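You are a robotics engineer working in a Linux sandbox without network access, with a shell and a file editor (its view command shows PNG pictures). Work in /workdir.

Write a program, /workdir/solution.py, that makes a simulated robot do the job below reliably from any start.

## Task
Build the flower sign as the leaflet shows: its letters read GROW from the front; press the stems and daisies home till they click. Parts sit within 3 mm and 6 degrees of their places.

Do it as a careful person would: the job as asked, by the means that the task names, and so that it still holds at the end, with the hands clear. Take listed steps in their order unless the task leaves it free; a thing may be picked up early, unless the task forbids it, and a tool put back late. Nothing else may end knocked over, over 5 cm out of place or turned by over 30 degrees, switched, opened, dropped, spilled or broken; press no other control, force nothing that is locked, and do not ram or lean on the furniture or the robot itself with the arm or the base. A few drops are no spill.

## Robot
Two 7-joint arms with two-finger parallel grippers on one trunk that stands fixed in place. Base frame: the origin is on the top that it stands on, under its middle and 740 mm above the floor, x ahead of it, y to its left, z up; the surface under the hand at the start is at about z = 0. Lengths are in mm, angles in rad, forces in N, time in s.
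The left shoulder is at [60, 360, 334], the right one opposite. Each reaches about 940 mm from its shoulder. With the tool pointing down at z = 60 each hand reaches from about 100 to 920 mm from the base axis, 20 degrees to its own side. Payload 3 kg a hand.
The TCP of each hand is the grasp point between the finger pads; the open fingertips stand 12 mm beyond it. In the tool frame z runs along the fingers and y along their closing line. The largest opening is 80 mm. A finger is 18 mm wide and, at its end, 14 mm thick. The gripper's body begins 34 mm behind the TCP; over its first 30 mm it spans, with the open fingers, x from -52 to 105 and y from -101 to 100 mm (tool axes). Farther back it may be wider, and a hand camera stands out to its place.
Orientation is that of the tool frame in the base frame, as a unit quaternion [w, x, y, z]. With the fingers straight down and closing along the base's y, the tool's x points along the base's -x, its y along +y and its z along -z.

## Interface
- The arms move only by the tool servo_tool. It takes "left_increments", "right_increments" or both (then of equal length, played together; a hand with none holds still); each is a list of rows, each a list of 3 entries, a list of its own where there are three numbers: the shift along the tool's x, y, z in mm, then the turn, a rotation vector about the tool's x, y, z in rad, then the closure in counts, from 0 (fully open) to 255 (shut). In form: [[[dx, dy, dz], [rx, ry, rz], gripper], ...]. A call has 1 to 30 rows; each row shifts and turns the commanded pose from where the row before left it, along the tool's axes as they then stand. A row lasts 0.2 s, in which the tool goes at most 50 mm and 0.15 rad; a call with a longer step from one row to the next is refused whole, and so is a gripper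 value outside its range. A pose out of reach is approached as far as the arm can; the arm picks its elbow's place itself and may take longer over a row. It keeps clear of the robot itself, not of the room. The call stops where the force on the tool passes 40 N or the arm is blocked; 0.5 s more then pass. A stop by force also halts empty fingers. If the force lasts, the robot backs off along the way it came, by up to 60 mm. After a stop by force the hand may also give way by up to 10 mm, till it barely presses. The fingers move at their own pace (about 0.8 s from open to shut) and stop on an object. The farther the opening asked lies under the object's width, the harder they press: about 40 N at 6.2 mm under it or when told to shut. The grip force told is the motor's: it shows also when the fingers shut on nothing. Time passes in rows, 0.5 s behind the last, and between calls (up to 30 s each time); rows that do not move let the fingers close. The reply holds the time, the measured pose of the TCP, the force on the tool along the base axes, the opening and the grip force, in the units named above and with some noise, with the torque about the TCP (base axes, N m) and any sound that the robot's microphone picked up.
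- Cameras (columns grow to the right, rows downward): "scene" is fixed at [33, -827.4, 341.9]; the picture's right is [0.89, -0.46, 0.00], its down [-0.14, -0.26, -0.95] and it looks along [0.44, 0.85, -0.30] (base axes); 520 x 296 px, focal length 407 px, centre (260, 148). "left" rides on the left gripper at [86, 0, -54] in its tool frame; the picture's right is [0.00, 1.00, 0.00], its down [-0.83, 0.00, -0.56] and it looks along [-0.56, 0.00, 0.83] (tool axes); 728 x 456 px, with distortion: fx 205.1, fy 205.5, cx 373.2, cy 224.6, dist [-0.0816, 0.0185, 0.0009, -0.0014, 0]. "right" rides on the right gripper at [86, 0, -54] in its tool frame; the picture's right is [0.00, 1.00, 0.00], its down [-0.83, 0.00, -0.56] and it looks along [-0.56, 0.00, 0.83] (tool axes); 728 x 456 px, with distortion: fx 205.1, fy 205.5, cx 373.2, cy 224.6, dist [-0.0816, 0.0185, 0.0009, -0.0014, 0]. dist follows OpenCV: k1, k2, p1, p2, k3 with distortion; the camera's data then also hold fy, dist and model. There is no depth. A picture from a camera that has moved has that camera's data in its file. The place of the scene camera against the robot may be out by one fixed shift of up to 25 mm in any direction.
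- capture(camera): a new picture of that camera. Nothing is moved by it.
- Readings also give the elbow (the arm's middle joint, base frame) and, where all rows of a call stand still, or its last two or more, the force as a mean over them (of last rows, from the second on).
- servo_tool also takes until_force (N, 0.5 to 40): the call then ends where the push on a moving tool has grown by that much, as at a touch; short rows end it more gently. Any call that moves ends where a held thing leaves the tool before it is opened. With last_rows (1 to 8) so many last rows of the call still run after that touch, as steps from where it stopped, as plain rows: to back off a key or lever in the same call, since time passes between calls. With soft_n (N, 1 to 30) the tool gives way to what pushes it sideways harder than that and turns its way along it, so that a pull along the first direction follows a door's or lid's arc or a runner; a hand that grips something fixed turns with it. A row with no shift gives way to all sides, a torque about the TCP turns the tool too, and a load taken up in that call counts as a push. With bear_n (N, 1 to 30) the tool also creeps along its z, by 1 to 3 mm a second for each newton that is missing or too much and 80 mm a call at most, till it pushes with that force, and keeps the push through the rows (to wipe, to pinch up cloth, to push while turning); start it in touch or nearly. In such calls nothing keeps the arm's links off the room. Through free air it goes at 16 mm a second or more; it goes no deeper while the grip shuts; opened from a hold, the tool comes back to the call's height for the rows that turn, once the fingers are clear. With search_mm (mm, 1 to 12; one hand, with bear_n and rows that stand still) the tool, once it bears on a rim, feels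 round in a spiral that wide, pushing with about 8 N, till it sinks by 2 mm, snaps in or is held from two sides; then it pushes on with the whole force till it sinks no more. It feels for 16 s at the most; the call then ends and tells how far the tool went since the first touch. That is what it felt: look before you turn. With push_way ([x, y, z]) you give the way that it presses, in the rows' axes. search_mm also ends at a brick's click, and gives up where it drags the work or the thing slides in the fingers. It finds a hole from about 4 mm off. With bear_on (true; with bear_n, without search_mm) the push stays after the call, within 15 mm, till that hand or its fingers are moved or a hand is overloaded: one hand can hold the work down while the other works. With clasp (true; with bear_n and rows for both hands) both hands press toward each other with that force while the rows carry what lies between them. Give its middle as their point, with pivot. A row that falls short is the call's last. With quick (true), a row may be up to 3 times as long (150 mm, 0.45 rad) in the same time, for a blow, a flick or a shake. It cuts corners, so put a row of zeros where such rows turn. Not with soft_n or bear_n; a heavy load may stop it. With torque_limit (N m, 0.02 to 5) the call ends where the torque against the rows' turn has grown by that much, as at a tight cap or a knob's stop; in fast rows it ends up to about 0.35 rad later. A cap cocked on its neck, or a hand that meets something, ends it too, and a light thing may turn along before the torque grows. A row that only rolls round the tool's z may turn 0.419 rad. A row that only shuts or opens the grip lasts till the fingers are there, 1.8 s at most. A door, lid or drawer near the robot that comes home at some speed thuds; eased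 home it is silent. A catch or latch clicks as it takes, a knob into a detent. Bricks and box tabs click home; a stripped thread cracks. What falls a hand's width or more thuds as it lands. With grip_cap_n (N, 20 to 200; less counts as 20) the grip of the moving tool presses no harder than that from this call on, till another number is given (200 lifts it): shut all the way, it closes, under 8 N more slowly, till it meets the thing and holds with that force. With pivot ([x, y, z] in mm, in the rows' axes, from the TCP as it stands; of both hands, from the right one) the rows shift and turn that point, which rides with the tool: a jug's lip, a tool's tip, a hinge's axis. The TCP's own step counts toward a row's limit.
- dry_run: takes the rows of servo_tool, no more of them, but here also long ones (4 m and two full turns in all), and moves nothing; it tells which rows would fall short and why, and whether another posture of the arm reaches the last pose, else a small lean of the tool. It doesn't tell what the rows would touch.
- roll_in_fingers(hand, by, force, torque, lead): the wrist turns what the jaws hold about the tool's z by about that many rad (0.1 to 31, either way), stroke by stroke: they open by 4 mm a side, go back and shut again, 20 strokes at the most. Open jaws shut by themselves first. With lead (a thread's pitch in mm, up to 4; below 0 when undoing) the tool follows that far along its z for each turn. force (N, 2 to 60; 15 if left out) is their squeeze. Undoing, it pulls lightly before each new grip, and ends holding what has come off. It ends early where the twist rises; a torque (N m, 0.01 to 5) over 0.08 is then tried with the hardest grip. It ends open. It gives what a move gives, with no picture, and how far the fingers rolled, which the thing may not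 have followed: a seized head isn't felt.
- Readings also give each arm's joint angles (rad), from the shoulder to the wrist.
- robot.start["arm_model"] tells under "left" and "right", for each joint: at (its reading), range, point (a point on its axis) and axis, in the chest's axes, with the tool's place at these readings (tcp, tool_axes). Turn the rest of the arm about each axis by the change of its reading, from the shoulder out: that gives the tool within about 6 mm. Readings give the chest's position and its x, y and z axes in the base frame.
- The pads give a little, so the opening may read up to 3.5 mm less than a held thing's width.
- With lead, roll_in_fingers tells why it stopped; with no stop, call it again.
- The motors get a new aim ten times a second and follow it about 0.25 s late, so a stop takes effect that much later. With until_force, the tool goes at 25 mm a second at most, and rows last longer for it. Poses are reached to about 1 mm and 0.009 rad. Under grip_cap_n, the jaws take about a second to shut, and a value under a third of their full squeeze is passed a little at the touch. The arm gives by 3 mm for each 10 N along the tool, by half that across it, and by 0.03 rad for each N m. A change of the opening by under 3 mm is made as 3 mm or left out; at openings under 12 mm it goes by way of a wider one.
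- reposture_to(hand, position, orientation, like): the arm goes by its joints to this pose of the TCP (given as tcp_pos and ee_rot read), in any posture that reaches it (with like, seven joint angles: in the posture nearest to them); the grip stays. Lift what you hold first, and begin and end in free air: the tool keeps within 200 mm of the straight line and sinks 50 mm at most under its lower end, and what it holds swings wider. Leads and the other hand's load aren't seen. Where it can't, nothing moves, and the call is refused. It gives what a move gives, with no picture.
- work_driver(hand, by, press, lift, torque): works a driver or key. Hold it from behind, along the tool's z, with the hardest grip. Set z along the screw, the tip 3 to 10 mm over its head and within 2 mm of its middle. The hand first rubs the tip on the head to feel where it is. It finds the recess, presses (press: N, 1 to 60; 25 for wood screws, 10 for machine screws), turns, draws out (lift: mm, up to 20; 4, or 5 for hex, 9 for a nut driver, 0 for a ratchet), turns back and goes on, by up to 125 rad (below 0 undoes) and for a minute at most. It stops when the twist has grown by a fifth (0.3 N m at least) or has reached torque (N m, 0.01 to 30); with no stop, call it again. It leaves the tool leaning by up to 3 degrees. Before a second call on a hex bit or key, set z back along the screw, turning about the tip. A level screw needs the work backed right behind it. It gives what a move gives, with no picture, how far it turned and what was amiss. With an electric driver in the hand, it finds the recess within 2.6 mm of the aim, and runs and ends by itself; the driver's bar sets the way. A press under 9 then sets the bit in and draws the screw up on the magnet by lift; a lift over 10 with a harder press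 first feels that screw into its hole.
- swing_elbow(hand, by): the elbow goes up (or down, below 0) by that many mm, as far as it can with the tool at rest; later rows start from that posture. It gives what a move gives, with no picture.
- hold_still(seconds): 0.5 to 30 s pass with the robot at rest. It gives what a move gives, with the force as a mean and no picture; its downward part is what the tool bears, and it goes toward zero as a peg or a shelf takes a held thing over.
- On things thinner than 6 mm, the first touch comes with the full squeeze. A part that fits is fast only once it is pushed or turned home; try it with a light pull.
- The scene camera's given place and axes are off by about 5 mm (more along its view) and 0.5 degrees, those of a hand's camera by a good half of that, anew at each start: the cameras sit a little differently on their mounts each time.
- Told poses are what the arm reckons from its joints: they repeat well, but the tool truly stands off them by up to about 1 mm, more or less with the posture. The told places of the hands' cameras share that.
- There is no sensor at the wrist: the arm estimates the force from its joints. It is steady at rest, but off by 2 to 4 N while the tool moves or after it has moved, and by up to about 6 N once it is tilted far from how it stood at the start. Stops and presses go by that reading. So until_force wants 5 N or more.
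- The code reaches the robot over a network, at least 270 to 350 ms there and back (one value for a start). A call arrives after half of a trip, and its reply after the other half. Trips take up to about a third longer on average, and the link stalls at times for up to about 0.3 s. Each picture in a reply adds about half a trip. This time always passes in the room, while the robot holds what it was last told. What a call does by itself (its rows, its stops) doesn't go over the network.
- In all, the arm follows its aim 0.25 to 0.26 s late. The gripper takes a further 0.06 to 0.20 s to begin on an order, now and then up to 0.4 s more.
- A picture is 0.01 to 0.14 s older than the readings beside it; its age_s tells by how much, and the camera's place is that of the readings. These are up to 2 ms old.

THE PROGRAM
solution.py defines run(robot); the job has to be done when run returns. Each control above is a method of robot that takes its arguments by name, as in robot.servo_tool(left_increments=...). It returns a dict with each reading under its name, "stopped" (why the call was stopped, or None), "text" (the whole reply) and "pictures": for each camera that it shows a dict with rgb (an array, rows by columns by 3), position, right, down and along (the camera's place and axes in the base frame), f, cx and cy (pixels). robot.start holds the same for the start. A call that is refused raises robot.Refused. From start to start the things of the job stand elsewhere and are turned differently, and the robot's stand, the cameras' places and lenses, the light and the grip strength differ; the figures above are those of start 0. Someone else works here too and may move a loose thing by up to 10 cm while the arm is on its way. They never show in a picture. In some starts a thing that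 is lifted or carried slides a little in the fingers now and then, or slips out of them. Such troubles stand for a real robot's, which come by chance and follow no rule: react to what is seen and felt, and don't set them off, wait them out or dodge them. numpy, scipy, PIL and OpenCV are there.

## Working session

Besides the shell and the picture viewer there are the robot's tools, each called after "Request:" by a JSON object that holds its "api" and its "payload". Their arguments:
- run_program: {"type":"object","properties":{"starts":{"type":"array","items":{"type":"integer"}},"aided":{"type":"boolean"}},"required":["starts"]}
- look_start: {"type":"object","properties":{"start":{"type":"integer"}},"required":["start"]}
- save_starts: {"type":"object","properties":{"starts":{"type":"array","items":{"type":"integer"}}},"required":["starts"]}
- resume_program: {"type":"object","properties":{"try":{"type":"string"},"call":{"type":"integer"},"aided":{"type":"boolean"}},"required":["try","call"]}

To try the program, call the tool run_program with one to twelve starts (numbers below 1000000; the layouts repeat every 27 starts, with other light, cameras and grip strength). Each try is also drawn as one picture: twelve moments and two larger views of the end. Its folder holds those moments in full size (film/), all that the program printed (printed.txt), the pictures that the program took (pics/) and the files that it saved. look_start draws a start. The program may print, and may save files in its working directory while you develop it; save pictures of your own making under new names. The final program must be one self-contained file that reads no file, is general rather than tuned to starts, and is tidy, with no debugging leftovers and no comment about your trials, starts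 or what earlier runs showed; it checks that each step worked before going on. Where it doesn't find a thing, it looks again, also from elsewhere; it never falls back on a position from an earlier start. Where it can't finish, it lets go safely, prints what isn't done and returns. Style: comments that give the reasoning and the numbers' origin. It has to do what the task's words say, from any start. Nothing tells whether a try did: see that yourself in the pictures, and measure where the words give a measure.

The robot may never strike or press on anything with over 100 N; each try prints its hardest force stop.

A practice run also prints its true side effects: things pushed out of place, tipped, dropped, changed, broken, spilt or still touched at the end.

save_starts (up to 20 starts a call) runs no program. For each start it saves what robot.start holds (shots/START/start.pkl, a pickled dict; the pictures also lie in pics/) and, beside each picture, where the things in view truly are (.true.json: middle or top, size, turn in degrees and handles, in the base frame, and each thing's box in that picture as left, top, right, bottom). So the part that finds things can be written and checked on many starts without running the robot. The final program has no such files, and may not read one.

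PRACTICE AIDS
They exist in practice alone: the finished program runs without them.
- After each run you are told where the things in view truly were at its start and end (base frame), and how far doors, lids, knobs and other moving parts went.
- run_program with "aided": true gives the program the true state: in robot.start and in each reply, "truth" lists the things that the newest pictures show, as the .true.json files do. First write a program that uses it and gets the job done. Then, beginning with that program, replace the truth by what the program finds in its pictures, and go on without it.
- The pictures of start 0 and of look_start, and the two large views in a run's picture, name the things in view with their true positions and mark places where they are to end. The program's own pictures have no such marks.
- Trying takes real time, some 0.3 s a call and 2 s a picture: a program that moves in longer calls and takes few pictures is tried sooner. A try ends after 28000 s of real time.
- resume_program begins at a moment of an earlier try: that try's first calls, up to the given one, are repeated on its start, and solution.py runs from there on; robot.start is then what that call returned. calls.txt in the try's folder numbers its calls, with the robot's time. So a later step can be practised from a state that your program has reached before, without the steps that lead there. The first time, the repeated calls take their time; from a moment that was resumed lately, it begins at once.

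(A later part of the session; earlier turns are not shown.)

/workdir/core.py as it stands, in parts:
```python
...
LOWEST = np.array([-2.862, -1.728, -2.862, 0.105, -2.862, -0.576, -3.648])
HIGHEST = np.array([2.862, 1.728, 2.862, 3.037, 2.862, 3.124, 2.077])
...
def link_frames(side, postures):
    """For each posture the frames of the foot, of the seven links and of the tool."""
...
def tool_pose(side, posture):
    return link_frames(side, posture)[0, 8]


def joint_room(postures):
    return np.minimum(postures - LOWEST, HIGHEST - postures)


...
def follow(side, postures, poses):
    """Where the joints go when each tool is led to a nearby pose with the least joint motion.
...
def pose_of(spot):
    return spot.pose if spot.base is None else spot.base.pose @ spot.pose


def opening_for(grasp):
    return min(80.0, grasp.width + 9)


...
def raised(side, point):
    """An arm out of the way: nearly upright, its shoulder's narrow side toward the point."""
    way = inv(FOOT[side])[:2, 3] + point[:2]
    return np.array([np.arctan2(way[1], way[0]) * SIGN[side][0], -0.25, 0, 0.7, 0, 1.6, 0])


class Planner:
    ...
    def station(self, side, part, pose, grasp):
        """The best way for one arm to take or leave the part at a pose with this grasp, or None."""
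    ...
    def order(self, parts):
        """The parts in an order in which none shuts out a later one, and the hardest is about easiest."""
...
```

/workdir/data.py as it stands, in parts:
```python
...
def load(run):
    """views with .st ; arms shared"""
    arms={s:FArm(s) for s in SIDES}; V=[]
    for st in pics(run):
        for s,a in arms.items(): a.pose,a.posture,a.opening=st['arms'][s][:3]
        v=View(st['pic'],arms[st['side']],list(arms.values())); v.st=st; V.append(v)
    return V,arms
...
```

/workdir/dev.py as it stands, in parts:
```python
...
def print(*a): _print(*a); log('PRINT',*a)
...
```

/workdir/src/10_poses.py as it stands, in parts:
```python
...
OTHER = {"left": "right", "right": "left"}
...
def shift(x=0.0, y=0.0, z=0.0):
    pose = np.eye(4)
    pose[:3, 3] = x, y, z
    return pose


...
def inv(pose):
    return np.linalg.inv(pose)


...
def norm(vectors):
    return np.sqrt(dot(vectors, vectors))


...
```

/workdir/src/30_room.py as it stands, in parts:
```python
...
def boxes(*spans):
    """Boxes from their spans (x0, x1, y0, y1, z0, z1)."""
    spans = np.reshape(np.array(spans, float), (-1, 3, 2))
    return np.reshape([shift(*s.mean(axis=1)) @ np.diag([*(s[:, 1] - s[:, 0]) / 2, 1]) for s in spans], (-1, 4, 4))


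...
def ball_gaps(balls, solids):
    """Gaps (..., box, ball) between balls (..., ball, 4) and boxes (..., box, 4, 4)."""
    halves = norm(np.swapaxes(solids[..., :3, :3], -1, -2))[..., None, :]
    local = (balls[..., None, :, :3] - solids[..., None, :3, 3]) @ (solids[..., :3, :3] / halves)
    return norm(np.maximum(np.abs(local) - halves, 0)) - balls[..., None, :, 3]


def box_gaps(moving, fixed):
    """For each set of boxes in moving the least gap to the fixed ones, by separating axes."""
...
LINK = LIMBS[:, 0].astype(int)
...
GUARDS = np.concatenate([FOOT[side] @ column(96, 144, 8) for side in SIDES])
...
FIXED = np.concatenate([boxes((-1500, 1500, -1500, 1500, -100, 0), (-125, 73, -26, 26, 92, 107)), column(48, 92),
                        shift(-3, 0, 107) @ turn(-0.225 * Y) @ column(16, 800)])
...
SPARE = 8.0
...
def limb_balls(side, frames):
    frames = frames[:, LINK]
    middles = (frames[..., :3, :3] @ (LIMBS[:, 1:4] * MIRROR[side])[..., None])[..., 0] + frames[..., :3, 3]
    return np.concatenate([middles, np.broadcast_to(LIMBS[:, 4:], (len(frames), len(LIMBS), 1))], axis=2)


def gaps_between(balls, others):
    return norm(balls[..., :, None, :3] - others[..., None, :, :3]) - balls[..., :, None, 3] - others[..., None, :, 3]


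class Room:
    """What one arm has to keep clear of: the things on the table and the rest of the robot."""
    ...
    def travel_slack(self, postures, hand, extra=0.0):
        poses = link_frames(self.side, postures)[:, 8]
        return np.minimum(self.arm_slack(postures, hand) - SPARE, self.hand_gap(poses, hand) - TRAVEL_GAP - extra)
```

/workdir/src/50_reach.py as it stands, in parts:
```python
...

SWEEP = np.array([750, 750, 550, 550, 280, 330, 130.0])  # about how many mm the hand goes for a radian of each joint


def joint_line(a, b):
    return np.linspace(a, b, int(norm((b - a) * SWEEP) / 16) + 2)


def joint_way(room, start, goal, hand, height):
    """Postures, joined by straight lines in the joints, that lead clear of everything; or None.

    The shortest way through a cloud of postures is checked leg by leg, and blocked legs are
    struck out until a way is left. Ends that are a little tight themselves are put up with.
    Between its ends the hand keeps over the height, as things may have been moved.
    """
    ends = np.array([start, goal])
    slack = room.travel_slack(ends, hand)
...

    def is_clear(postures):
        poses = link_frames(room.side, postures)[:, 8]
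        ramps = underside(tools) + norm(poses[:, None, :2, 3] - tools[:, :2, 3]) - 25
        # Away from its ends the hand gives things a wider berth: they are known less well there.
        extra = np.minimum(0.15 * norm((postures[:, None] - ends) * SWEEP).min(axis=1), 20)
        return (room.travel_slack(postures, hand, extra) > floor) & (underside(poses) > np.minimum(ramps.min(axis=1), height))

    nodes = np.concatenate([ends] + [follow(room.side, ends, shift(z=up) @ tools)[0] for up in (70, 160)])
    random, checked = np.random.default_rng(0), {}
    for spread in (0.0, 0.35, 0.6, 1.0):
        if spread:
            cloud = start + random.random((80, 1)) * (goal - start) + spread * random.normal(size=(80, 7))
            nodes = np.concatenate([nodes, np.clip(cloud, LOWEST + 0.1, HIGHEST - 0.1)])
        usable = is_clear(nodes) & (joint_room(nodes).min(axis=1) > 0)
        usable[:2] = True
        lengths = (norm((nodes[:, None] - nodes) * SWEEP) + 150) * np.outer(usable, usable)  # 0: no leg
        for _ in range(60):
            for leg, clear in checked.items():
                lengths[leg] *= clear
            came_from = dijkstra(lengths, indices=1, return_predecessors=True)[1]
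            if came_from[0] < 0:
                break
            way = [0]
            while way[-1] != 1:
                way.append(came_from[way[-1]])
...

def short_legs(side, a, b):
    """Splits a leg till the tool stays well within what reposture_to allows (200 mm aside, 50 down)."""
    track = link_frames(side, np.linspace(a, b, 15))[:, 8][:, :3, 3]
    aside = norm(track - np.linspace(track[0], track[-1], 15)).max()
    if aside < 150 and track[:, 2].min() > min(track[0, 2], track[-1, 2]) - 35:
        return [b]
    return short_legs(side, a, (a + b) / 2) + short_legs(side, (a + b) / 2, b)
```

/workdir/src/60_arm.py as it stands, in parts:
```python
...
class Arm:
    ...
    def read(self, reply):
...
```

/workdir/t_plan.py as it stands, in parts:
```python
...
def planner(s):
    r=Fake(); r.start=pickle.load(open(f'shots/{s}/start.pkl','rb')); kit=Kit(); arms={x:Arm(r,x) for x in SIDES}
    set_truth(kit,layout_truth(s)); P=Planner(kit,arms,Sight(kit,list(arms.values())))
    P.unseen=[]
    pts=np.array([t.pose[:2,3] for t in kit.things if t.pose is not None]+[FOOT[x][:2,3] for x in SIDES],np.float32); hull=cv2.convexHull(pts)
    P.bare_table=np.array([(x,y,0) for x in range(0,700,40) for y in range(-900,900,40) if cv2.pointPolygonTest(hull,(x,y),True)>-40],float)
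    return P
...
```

```bash
cd /workdir; cat > t33.py <<'EOF'
# collects travel problems over the layouts
from t_plan import *
out=[]
for s in map(int,sys.argv[1].split(',')):
    P=planner(s); kit=P.kit
    for a in P.arms.values(): a.posture=raised(a.side,np.array([500,0,0])); a.pose=tool_pose(a.side,a.posture)
    def go(arm,st,hand):
        o=P.arms[OTHER[arm.side]]; c=raised(o.side,st.work[:3,3])
        out.append((s,'park',P.room(o.side),o.posture,c,o.boxes())); o.posture=c
        out.append((s,'go',P.room(arm.side),arm.posture,st.posture,hand)); arm.posture=st.posture; arm.pose=st.hover
    for step in kit.steps:
        todo=[p for p in step if p.pose is not None]
        if not todo: continue
        try: todo=P.order(todo)
        except Trouble as e: pass
        for part in todo:
            for n in range(3):
                take=P.take(part)
                if take is None: part.fitted=True; break
                arm=P.arms[take.side]; arm.opening=opening_for(take.grasp); go(arm,take.station,arm.boxes())
                arm.part,arm.hold=part,inv(take.grasp.pose); arm.opening=take.grasp.width
                st=P.station(take.side,part,pose_of(take.spot),take.grasp)
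                if st: go(arm,st,arm.boxes())
                arm.part=None
                part.pose=pose_of(take.spot); part.fitted=take.spot.is_seat
                if part.fitted: break
    print(s,len(out),flush=True)
pickle.dump([(s,k,vars(r),a,b,h) for s,k,r,a,b,h in out if norm(a-b)>.3],open(sys.argv[2],'wb'))
EOF
export OMP_NUM_THREADS=1; (python3 t33.py 1,2,3,4,5,6,8,9 w1.pkl > o1.txt 2>&1 &); python3 t33.py 12,14,15,18,20,24,25 w2.pkl > o2.txt 2>&1; sleep 5; tail -1 o1.txt o2.txt
cat > t34.py <<'EOF'
from rp import *
W=pickle.load(open(sys.argv[1],'rb')); res=[]
for s,k,r,a,b,h in W:
    room=Room.__new__(Room); vars(room).update(r); t=time.time()
    w=joint_way(room,a,b,h,165); lv=0
    if w is None: w=joint_way(room,a,b,h,0); lv=1
    if w is None: lv=2; print('FAIL',s,k,room.side,a,b,room.travel_slack(np.array([a,b]),h))
    top=0 if w is None else link_frames(room.side,np.concatenate([np.linspace(x,y,8) for x,y in zip(w,w[1:])]))[:,8,2,3].max()
    res.append((lv,time.time()-t,0 if w is None else len(w)-1,0 if w is None else norm(np.diff(w,axis=0)*SWEEP).sum(),top*(len(h)>9)))
res=np.array(res); print(len(res),'levels',np.bincount(res[:,0].astype(int)),'mean time,legs,len',res[:,1:4].mean(0),'top with load',np.percentile(res[res[:,4]>0,4],[50,75,90,100]))
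EOF
(python3 t34.py w1.pkl > o1.txt 2>&1 &); python3 t34.py w2.pkl > o2.txt 2>&1; sleep 8; cat o1.txt o2.txt
```

```text
FAIL 2 go right [ 1.47  0.53  0.03  2.06 -0.09  1.34 -0.05] [1.04 0.93 0.19 1.01 0.25 1.89 0.55] [ 3. 11.]
FAIL 8 go left [ 0.85  0.06  0.51  2.51 -0.27  0.8  -0.45] [-0.12 -0.71  1.85  2.13  0.54  0.94 -1.65] [10.53  3.  ]
FAIL 8 go left [-0.12 -0.71  1.85  2.13  0.54  0.94 -1.65] [-0.07 -0.57  1.39  2.83  0.99  0.68 -1.6 ] [-5.11  8.  ]
FAIL 8 go right [ 1.26  1.04 -1.43  2.95  1.63  1.8   0.03] [ 2.02 -0.22  0.25  2.69  0.03  1.45 -0.05] [10.22 11.  ]
FAIL 8 go right [ 2.02 -0.22  0.25  2.69  0.03  1.45 -0.05] [-0.12  0.31 -1.11  2.79  0.4   1.08 -0.24] [21.86 13.69]
FAIL 8 go right [-0.55  0.32 -0.13  2.48 -1.04  0.56 -0.68] [ 0.1   0.77  2.13  2.83 -0.55  1.43  0.41] [ 6.97 21.  ]
FAIL 8 go right [ 0.1   0.77  2.13  2.83 -0.55  1.43  0.41] [-1.27  0.23  0.07  2.6  -0.44  0.52 -0.47] [12.11 13.32]
FAIL 9 park left [ 1.51 -0.25  0.    0.7   0.    1.6   0.  ] [ 0.06 -0.25  0.    0.7   0.    1.6   0.  ] [ 24.   -14.89]
FAIL 9 park left [ 1.87 -0.25  0.    0.7   0.    1.6   0.  ] [ 1.02 -0.25  0.    0.7   0.    1.6   0.  ] [ 24.   -17.27]
FAIL 9 go left [ 1.4   0.61 -0.16  2.07  1.81  0.95  0.55] [ 2.19 -0.19  0.08  2.77 -0.34  1.56 -0.22] [17.27 10.2 ]
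FAIL 9 go left [ 2.19 -0.19  0.08  2.77 -0.34  1.56 -0.22] [ 1.44  0.25 -0.38  2.62  1.23  0.94  0.34] [10.2  13.69]
FAIL 9 park left [ 1.87 -0.25  0.    0.7   0.    1.6   0.  ] [ 0.95 -0.25  0.    0.7   0.    1.6   0.  ] [ 24.   -25.44]
260 levels [243   5  12] mean time,legs,len [   0.19    1.76 1227.54] top with load [307.   359.   505.95 882.52]
FAIL 12 go left [ 0.69  0.69 -1.88  2.89  0.92  1.21 -0.17] [ 1.57 -0.68 -1.46  2.76  2.6  -0.51 -1.05] [18. 18.]
FAIL 12 go right [ 1.28 -0.25  0.    0.7   0.    1.6   0.  ] [ 0.23  0.36  0.88  2.7  -0.93  0.34 -0.62] [24.    7.29]
FAIL 14 go right [ 1.88  0.51 -1.71  2.7   0.84  0.7  -2.43] [ 0.19  0.93  1.46  2.32 -1.14  1.08 -0.8 ] [24.    9.81]
FAIL 14 go right [ 0.07  0.19 -0.38  2.7   0.08  1.06 -0.07] [-0.28 -0.83  2.    2.03  0.12  1.23 -1.04] [24.    1.11]
FAIL 15 go left [ 1.14  0.69 -1.93  2.95  1.08  0.98  0.22] [ 1.6  -0.5  -1.3   2.8   2.53 -0.5  -0.74] [18.   15.04]
FAIL 15 go left [ 1.6  -0.5  -1.3   2.8   2.53 -0.5  -0.74] [ 1.24  0.66 -1.57  2.91 -0.77  0.43 -0.76] [6.18 4.93]
FAIL 18 go left [ 1.36  0.86 -1.64  2.77 -2.48 -0.19  0.64] [ 1.62 -0.73 -0.87  2.95 -0.87  1.63 -0.14] [9.96 3.  ]
FAIL 20 go left [ 1.29  1.25 -1.4   2.81 -2.51 -0.33  1.14] [-0.99  0.71  1.88  2.83 -0.81  1.89  0.14] [22.13  3.  ]
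217 levels [198  11   8] mean time,legs,len [   0.25    1.85 1273.27] top with load [308.93 356.99 473.86 592.14]tail: option used in invalid context -- 1
```

```bash
cd /workdir; python3 - <<'EOF'
def sub(f,a,b,n=1):
    s=open(f).read(); assert a in s,(f,a); open(f,'w').write(s.replace(a,b,n))
f='src/50_reach.py'
sub(f,'''    nodes = np.concatenate([ends] + [follow(room.side, ends, shift(z=up) @ tools)[0] for up in (70, 160)])
    random, checked = np.random.default_rng(0), {}
    for spread in (0.0, 0.35, 0.6, 1.0):
        if spread:
            cloud = start + random.random((80, 1)) * (goal - start) + spread * random.normal(size=(80, 7))
            nodes = np.concatenate([nodes, np.clip(cloud, LOWEST + 0.1, HIGHEST - 0.1)])
        usable''','''    # The cloud is seeded with the ends lifted straight up, and with them unfolded toward the ready posture.
    unfolding = (READY - ends) * [0, 1, 0, 1, 0, 1, 0]
    nodes = seeds = np.concatenate([ends] + [follow(room.side, ends, shift(z=up) @ tools)[0] for up in (70, 160, 260)]
                                   + [ends + part * unfolding for part in (0.5, 1.0)] + [[READY]])
    random, checked = np.random.default_rng(0), {}
    for spread in (0.0, 0.15, 0.3, 0.3, 0.5, 0.8):
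        if spread:
            a, b = random.choice(seeds, (2, 70))
            cloud = a + random.random((70, 1)) ** 2 * (b - a) + spread * random.normal(size=(70, 7))
            nodes = np.concatenate([nodes, np.clip(cloud, LOWEST + 0.1, HIGHEST - 0.1)])
        usable''')
sub(f,'for _ in range(60):','for _ in range(120):')
sub(f,'SWEEP = np','READY = np.array([0, -0.3, 0, 1.8, 0, 1.6, 0])  # the hand points down, half a metre over the table\nSWEEP = np')
EOF
export OMP_NUM_THREADS=1; (python3 t34.py w1.pkl > o1.txt 2>&1 &); python3 t34.py w2.pkl > o2.txt 2>&1; sleep 12; cat o1.txt o2.txt
```

```text
FAIL 2 go right [ 1.47  0.53  0.03  2.06 -0.09  1.34 -0.05] [1.04 0.93 0.19 1.01 0.25 1.89 0.55] [ 3. 11.]
FAIL 8 go left [ 0.85  0.06  0.51  2.51 -0.27  0.8  -0.45] [-0.12 -0.71  1.85  2.13  0.54  0.94 -1.65] [10.53  3.  ]
FAIL 8 go left [-0.12 -0.71  1.85  2.13  0.54  0.94 -1.65] [-0.07 -0.57  1.39  2.83  0.99  0.68 -1.6 ] [-5.11  8.  ]
FAIL 8 go right [ 1.26  1.04 -1.43  2.95  1.63  1.8   0.03] [ 2.02 -0.22  0.25  2.69  0.03  1.45 -0.05] [10.22 11.  ]
FAIL 8 go right [ 2.02 -0.22  0.25  2.69  0.03  1.45 -0.05] [-0.12  0.31 -1.11  2.79  0.4   1.08 -0.24] [21.86 13.69]
FAIL 8 go right [-0.55  0.32 -0.13  2.48 -1.04  0.56 -0.68] [ 0.1   0.77  2.13  2.83 -0.55  1.43  0.41] [ 6.97 21.  ]
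FAIL 8 go right [ 0.1   0.77  2.13  2.83 -0.55  1.43  0.41] [-1.27  0.23  0.07  2.6  -0.44  0.52 -0.47] [12.11 13.32]
FAIL 9 park left [ 1.51 -0.25  0.    0.7   0.    1.6   0.  ] [ 0.06 -0.25  0.    0.7   0.    1.6   0.  ] [ 24.   -14.89]
FAIL 9 park left [ 1.87 -0.25  0.    0.7   0.    1.6   0.  ] [ 1.02 -0.25  0.    0.7   0.    1.6   0.  ] [ 24.   -17.27]
FAIL 9 go left [ 1.4   0.61 -0.16  2.07  1.81  0.95  0.55] [ 2.19 -0.19  0.08  2.77 -0.34  1.56 -0.22] [17.27 10.2 ]
FAIL 9 go left [ 2.19 -0.19  0.08  2.77 -0.34  1.56 -0.22] [ 1.44  0.25 -0.38  2.62  1.23  0.94  0.34] [10.2  13.69]
FAIL 9 park left [ 1.87 -0.25  0.    0.7   0.    1.6   0.  ] [ 0.95 -0.25  0.    0.7   0.    1.6   0.  ] [ 24.   -25.44]
260 levels [245   3  12] mean time,legs,len [   0.38    1.73 1245.5 ] top with load [351.65 410.53 459.   618.49]
FAIL 12 go left [ 0.69  0.69 -1.88  2.89  0.92  1.21 -0.17] [ 1.57 -0.68 -1.46  2.76  2.6  -0.51 -1.05] [18. 18.]
FAIL 12 go left [ 1.57 -0.68 -1.46  2.76  2.6  -0.51 -1.05] [ 0.96  0.89 -1.57  2.79 -2.48 -0.2   0.74] [4.97 4.44]
FAIL 12 go right [ 1.28 -0.25  0.    0.7   0.    1.6   0.  ] [ 0.23  0.36  0.88  2.7  -0.93  0.34 -0.62] [24.    7.29]
FAIL 14 go right [ 1.88  0.51 -1.71  2.7   0.84  0.7  -2.43] [ 0.19  0.93  1.46  2.32 -1.14  1.08 -0.8 ] [24.    9.81]
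FAIL 14 go right [ 0.07  0.19 -0.38  2.7   0.08  1.06 -0.07] [-0.28 -0.83  2.    2.03  0.12  1.23 -1.04] [24.    1.11]
FAIL 14 park right [-0.28 -0.83  2.    2.03  0.12  1.23 -1.04] [ 0.35 -0.25  0.    0.7   0.    1.6   0.  ] [ 1.11 24.  ]
FAIL 15 go left [ 1.14  0.69 -1.93  2.95  1.08  0.98  0.22] [ 1.6  -0.5  -1.3   2.8   2.53 -0.5  -0.74] [18.   15.04]
FAIL 18 go left [ 1.36  0.86 -1.64  2.77 -2.48 -0.19  0.64] [ 1.62 -0.73 -0.87  2.95 -0.87  1.63 -0.14] [9.96 3.  ]
FAIL 20 go left [ 1.29  1.25 -1.4   2.81 -2.51 -0.33  1.14] [-0.99  0.71  1.88  2.83 -0.81  1.89  0.14] [22.13  3.  ]
217 levels [203   5   9] mean time,legs,len [   0.58    1.81 1273.17] top with load [333.57 406.99 459.   566.56]
```

```bash
cd /workdir; python3 - <<'EOF'
def sub(f,a,b,n=1):
    s=open(f).read(); assert a in s,(f,a); open(f,'w').write(s.replace(a,b,n))
f='src/50_reach.py'
sub(f,'def joint_way(room, start, goal, hand, height):','def joint_way(room, start, goal, hand, height, berth):')
sub(f,'* SWEEP).min(axis=1), 20)','* SWEEP).min(axis=1), berth)')
sub('t34.py','h,165); lv=0','h,165,20); lv=0')
sub('t34.py','h,0); lv=1','h,165,0); lv=1')
EOF
export OMP_NUM_THREADS=1; (python3 t34.py w1.pkl > o1.txt 2>&1 &); python3 t34.py w2.pkl > o2.txt 2>&1; sleep 5; cat o1.txt o2.txt
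```

```text
FAIL 8 go left [ 0.85  0.06  0.51  2.51 -0.27  0.8  -0.45] [-0.12 -0.71  1.85  2.13  0.54  0.94 -1.65] [10.53  3.  ]
FAIL 8 go left [-0.12 -0.71  1.85  2.13  0.54  0.94 -1.65] [-0.07 -0.57  1.39  2.83  0.99  0.68 -1.6 ] [-5.11  8.  ]
FAIL 8 go right [ 1.26  1.04 -1.43  2.95  1.63  1.8   0.03] [ 2.02 -0.22  0.25  2.69  0.03  1.45 -0.05] [10.22 11.  ]
FAIL 8 go right [ 2.02 -0.22  0.25  2.69  0.03  1.45 -0.05] [-0.12  0.31 -1.11  2.79  0.4   1.08 -0.24] [21.86 13.69]
FAIL 8 go right [-0.55  0.32 -0.13  2.48 -1.04  0.56 -0.68] [ 0.1   0.77  2.13  2.83 -0.55  1.43  0.41] [ 6.97 21.  ]
FAIL 8 go right [ 0.1   0.77  2.13  2.83 -0.55  1.43  0.41] [-1.27  0.23  0.07  2.6  -0.44  0.52 -0.47] [12.11 13.32]
FAIL 9 park left [ 1.51 -0.25  0.    0.7   0.    1.6   0.  ] [ 0.06 -0.25  0.    0.7   0.    1.6   0.  ] [ 24.   -14.89]
FAIL 9 park left [ 1.87 -0.25  0.    0.7   0.    1.6   0.  ] [ 1.02 -0.25  0.    0.7   0.    1.6   0.  ] [ 24.   -17.27]
FAIL 9 go left [ 1.4   0.61 -0.16  2.07  1.81  0.95  0.55] [ 2.19 -0.19  0.08  2.77 -0.34  1.56 -0.22] [17.27 10.2 ]
FAIL 9 go left [ 2.19 -0.19  0.08  2.77 -0.34  1.56 -0.22] [ 1.44  0.25 -0.38  2.62  1.23  0.94  0.34] [10.2  13.69]
FAIL 9 park left [ 1.87 -0.25  0.    0.7   0.    1.6   0.  ] [ 0.95 -0.25  0.    0.7   0.    1.6   0.  ] [ 24.   -25.44]
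260 levels [245   4  11] mean time,legs,len [   0.33    1.73 1259.21] top with load [352.3  414.39 478.97 618.49]
FAIL 12 go left [ 0.69  0.69 -1.88  2.89  0.92  1.21 -0.17] [ 1.57 -0.68 -1.46  2.76  2.6  -0.51 -1.05] [18. 18.]
FAIL 14 go right [ 0.07  0.19 -0.38  2.7   0.08  1.06 -0.07] [-0.28 -0.83  2.    2.03  0.12  1.23 -1.04] [24.    1.11]
FAIL 14 park right [-0.28 -0.83  2.    2.03  0.12  1.23 -1.04] [ 0.35 -0.25  0.    0.7   0.    1.6   0.  ] [ 1.11 24.  ]
FAIL 15 go left [ 1.14  0.69 -1.93  2.95  1.08  0.98  0.22] [ 1.6  -0.5  -1.3   2.8   2.53 -0.5  -0.74] [18.   15.04]
FAIL 18 park left [ 2.32  0.25 -1.92  2.78 -2.64 -0.5   1.45] [ 0.57 -0.25  0.    0.7   0.    1.6   0.  ] [ 8. 24.]
FAIL 18 go left [ 1.36  0.86 -1.64  2.77 -2.48 -0.19  0.64] [ 1.62 -0.73 -0.87  2.95 -0.87  1.63 -0.14] [9.96 3.  ]
FAIL 20 park left [ 2.45  0.3  -2.01  2.83 -2.56 -0.52  1.48] [ 0.65 -0.25  0.    0.7   0.    1.6   0.  ] [ 8. 24.]
FAIL 20 go left [ 1.29  1.25 -1.4   2.81 -2.51 -0.33  1.14] [-0.99  0.71  1.88  2.83 -0.81  1.89  0.14] [22.13  3.  ]
FAIL 25 go left [ 1.18  0.61 -1.78  2.87  1.03  0.71  0.24] [ 2.08 -0.29 -1.11  2.83  2.58 -0.51 -0.33] [10.46 18.  ]
217 levels [203   5   9] mean time,legs,len [   0.47    1.84 1285.05] top with load [335.55 410.25 479.5  566.56]
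```

```bash
cd /workdir; cat > t35.py <<'EOF'
from rp import *
def why(room,q,hand):
    frames = link_frames(room.side, q); balls, H = limb_balls(room.side, frames), frames[:, 8, None] @ hand; mv=balls[:,LINK>=2]
    d=dict(self=gaps_between(balls[:, LINK <= 2], balls[:, LINK >= 5]).min(),oth=gaps_between(mv, room.balls).min(),selfhand=ball_gaps(balls[:, LINK <= 5], H).min(),othhand=ball_gaps(room.balls, H).min(),armothhand=ball_gaps(mv, room.solids).min(),
      guard=box_gaps(H,GUARDS)[0],armfixed=ball_gaps(mv,FIXED[1:]).min()-7,armthings=ball_gaps(mv,room.things[len(FIXED):]).min()-7,handfixed=box_gaps(H,FIXED[1:])[0]-7,hand=box_gaps(H,room.things[len(FIXED):])[0]-7)
    k=min(d,key=d.get); return '%s %.0f'%(k,d[k]-9)
n=0
for f in ('w1.pkl','w2.pkl'):
  for s,k,r,a,b,h in pickle.load(open(f,'rb')):
    room=Room.__new__(Room); vars(room).update(r)
    for q in (a,b):
        if any(norm(q-x)<.02 for x in np.array([[-0.12,-0.71,1.85,2.13,0.54,0.94,-1.65],[2.02,-0.22,0.25,2.69,0.03,1.45,-0.05],[0.1,0.77,2.13,2.83,-0.55,1.43,0.41],[2.19,-0.19,0.08,2.77,-0.34,1.56,-0.22],[1.57,-0.68,-1.46,2.76,2.6,-0.51,-1.05],[-0.28,-0.83,2.,2.03,0.12,1.23,-1.04],[1.62,-0.73,-0.87,2.95,-0.87,1.63,-0.14]])) and q is b:
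            T=tool_pose(room.side,q); print(s,room.side,q,T[:3,3].round(),'z',T[:3,2],'x',T[:3,0],len(h))
            print('    up',[why(room,follow(room.side,[q],(shift(z=u)@T)[None])[0],h) for u in (0,30,70,120,160,260)])
            print('    unfold',[why(room,q+u*(READY-q)*[0,1,0,1,0,1,0],h) for u in (.1,.25,.5,.75,1)])
EOF
OMP_NUM_THREADS=1 python3 t35.py
```

```text
8 left [-0.12 -0.71  1.85  2.13  0.54  0.94 -1.65] [ -37. -182.  193.] z [ 0.26  0.01 -0.97] x [0.96 0.05 0.26] 10
    up ['hand 3', 'armfixed 9', 'armfixed 11', 'armfixed 10', 'armfixed 5', 'armfixed -12']
    unfold ['armfixed 4', 'armfixed -2', 'armfixed -8', 'armfixed -20', 'armfixed -29']
8 right [ 2.02 -0.22  0.25  2.69  0.03  1.45 -0.05] [ -88. -181.  201.] z [ 0.46 -0.54 -0.71] x [ 0.46 -0.54  0.71] 10
    up ['hand 11', 'handfixed 17', 'handfixed 11', 'handfixed 4', 'handfixed 6', 'armfixed 9']
    unfold ['handfixed 14', 'handfixed 4', 'handfixed 7', 'armfixed 14', 'handfixed 0']
8 right [ 0.1   0.77  2.13  2.83 -0.55  1.43  0.41] [ -85. -184.  200.] z [ 0.37 -0.33 -0.87] x [ 0.64 -0.58  0.5 ] 10
    up ['hand 21', 'handfixed 24', 'handfixed 24', 'handfixed 15', 'handfixed 18', 'handfixed 23']
    unfold ['handfixed 1', 'handfixed -36', 'armfixed -15', 'handfixed 20', 'handfixed 24']
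9 left [ 2.19 -0.19  0.08  2.77 -0.34  1.56 -0.22] [ -1. 177. 200.] z [ 0.78  0.39 -0.5 ] x [0.45 0.22 0.87] 10
    up ['handfixed 10', 'handfixed 8', 'handfixed 5', 'handfixed 6', 'handfixed 4', 'handfixed 15']
    unfold ['handfixed -10', 'handfixed -34', 'handfixed -2', 'handfixed -6', 'handfixed -20']
12 left [ 1.57 -0.68 -1.46  2.76  2.6  -0.51 -1.05] [280. 292. 139.] z [-0.04 -0.41 -0.91] x [-0.08 -0.91  0.41] 10
    up ['hand 18', 'selfhand 16', 'selfhand -6', 'selfhand -13', 'selfhand -3', 'handfixed 24']
    unfold ['handfixed 24', 'hand -42', 'hand -6', 'handfixed 24', 'handfixed 24']
14 right [-0.28 -0.83  2.    2.03  0.12  1.23 -1.04] [ 35. 136. 161.] z [ 0.62 -0.34 -0.71] x [ 0.62 -0.34  0.71] 10
    up ['armfixed 1', 'armfixed -2', 'armfixed -5', 'armfixed -8', 'armfixed -8', 'armfixed -11']
    unfold ['armfixed -6', 'armfixed -15', 'armfixed -31', 'armfixed -28', 'armfixed -40']
18 left [ 1.62 -0.73 -0.87  2.95 -0.87  1.63 -0.14] [248. 290. 193.] z [ 0.04  0.71 -0.71] x [0.04 0.71 0.71] 10
    up ['hand 3', 'handfixed 24', 'selfhand 15', 'selfhand 15', 'handfixed 24', 'handfixed 24']
    unfold ['handfixed 24', 'handfixed 24', 'handfixed 24', 'handfixed 24', 'handfixed 24']
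```

```bash
cd /workdir; python3 - <<'EOF'
f='src/50_reach.py'; s=open(f).read()
i=s.index('def joint_line'); j=s.index('def short_legs')
s=s[:i]+'''class WayFinder:
    """Finds postures, joined by straight lines in the joints, that lead from start to goal.

    As things may have been moved, the hand keeps over a height between its ends, and gives
    things a berth that grows with the distance from the ends. Tight ends are put up with.
    """

    def __init__(self, room, start, goal, hand, height, berth):
        self.room, self.hand, self.height, self.berth = room, hand, height, berth
        self.ends = np.array([start, goal])
        self.tools = link_frames(room.side, self.ends)[:, 8]
        self.slack = room.travel_slack(self.ends, hand)

    def underside(self, poses):
        solids = poses[:, None] @ self.hand
        return np.min(solids[..., 2, 3] - np.abs(solids[..., 2, :3]).sum(axis=-1), axis=1)

    def is_clear(self, postures):
        poses = link_frames(self.room.side, postures)[:, 8]
        ramps = self.underside(self.tools) + norm(poses[:, None, :2, 3] - self.tools[:, :2, 3]) - 25
        extra = np.minimum(0.15 * norm((postures[:, None] - self.ends) * SWEEP).min(axis=1), self.berth)
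        free = self.room.travel_slack(postures, self.hand, extra) > min(0.0, self.slack.min() - 1)
        return free & (self.underside(poses) > np.minimum(ramps.min(axis=1), self.height))

    def reach(self, a, b):
        """How far it is clear from one posture toward another: b itself if all the way."""
        line = np.linspace(a, b, int(norm((b - a) * SWEEP) / 16) + 2)
        for first in range(1, len(line), 20):
            clear = self.is_clear(line[first:first + 20])
            if not clear.all():
                return line[max(first + np.argmin(clear) - 2, 0)]
        return b

    def shortest_through(self, nodes):
        """The shortest way is checked leg by leg, and blocked legs are struck out till one is left."""
        nodes = np.concatenate([self.ends, nodes[self.is_clear(nodes) & (joint_room(nodes).min(axis=1) > 0)]])
        lengths, clear = norm((nodes[:, None] - nodes) * SWEEP) + 150, set()  # each stop counts as 150 mm
        while (came_from := dijkstra(lengths, indices=1, return_predecessors=True)[1])[0] >= 0:
            way = [0]
            while way[-1] != 1:
                way.append(came_from[way[-1]])
            for i, j in zip(way, way[1:]):
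                if (i, j) not in clear and not np.array_equal(self.reach(nodes[i], nodes[j]), nodes[j]):
                    lengths[i, j] = lengths[j, i] = 0
                    break
                clear |= {(i, j), (j, i)}
            else:
                return nodes[way]
        return None

    def grow_trees(self, count):
        """Grows a tree of legs from each end, toward random aims and the other tree, till they meet."""
        random, trees = np.random.default_rng(0), [[[end]] for end in self.ends]
        for _ in range(count):
            trees.reverse()
            aim = trees[0][random.integers(len(trees[0]))][-1] + random.choice([0.3, 0.8]) * random.normal(size=7)
            aim = np.clip(aim, LOWEST + 0.1, HIGHEST - 0.1)
            for tree in trees:
                branch = tree[np.argmin(norm((np.array([branch[-1] for branch in tree]) - aim) * SWEEP))]
                aim = self.reach(branch[-1], aim)
                tree.append(branch + [aim])
            if np.array_equal(trees[0][-1][-1], aim):
                return np.array(trees[0][-1][1:-1] + trees[1][-1][1:])
        return None

    def way(self, effort):
        """The way, or None. Most lead by the ends lifted straight up, or unfolded toward READY."""
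        if self.slack[1] < -SPARE - 2:
            return None
        lifted = [follow(self.room.side, self.ends, shift(z=up) @ self.tools)[0] for up in (70, 160, 260)]
        unfolded = [self.ends + part * (READY - self.ends) * [0, 1, 0, 1, 0, 1, 0] for part in (0.5, 1.0)]
        nodes = np.concatenate(lifted + unfolded + [[READY]])
        way = self.shortest_through(nodes)
        grown = self.grow_trees(effort) if way is None else None
        return way if grown is None else self.shortest_through(np.concatenate([nodes, grown]))


'''+s[j:]
open(f,'w').write(s)
s=open('t34.py').read().replace('joint_way(room,a,b,h,165,20)','WayFinder(room,a,b,h,165,20).way(200)').replace('joint_way(room,a,b,h,165,0)','WayFinder(room,a,b,h,165,0).way(1500)')
s=s.replace("    top=","    if time.time()-t>2: print('slow',s,k,lv,'%.1f'%(time.time()-t),w is not None and len(w))\n    top=")
open('t34.py','w').write(s)
EOF
export OMP_NUM_THREADS=1; (python3 t34.py w1.pkl > o1.txt 2>&1 &); python3 t34.py w2.pkl > o2.txt 2>&1; sleep 5; cat o1.txt o2.txt
```

```text
slow 1 go 1 2.1 4
slow 1 go 1 3.6 4
slow 6 go 0 2.2 5
slow 8 go 1 3.9 5
slow 8 go 1 3.7 4
FAIL 9 park left [ 1.51 -0.25  0.    0.7   0.    1.6   0.  ] [ 0.06 -0.25  0.    0.7   0.    1.6   0.  ] [ 24.   -14.89]
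FAIL 9 park left [ 1.87 -0.25  0.    0.7   0.    1.6   0.  ] [ 1.02 -0.25  0.    0.7   0.    1.6   0.  ] [ 24.   -17.27]
FAIL 9 park left [ 1.87 -0.25  0.    0.7   0.    1.6   0.  ] [ 0.95 -0.25  0.    0.7   0.    1.6   0.  ] [ 24.   -25.44]
260 levels [250   7   3] mean time,legs,len [   0.17    1.89 1392.4 ] top with load [ 352.3   416.    503.33 1034.23]
slow 12 go 1 4.6 5
slow 14 go 0 2.1 6
slow 15 go 1 3.5 5
slow 18 go 1 2.8 6
slow 20 park 1 4.3 4
slow 25 go 1 3.0 5
217 levels [212   5] mean time,legs,len [   0.23    2.04 1485.08] top with load [354.89 459.   555.34 816.02]
```

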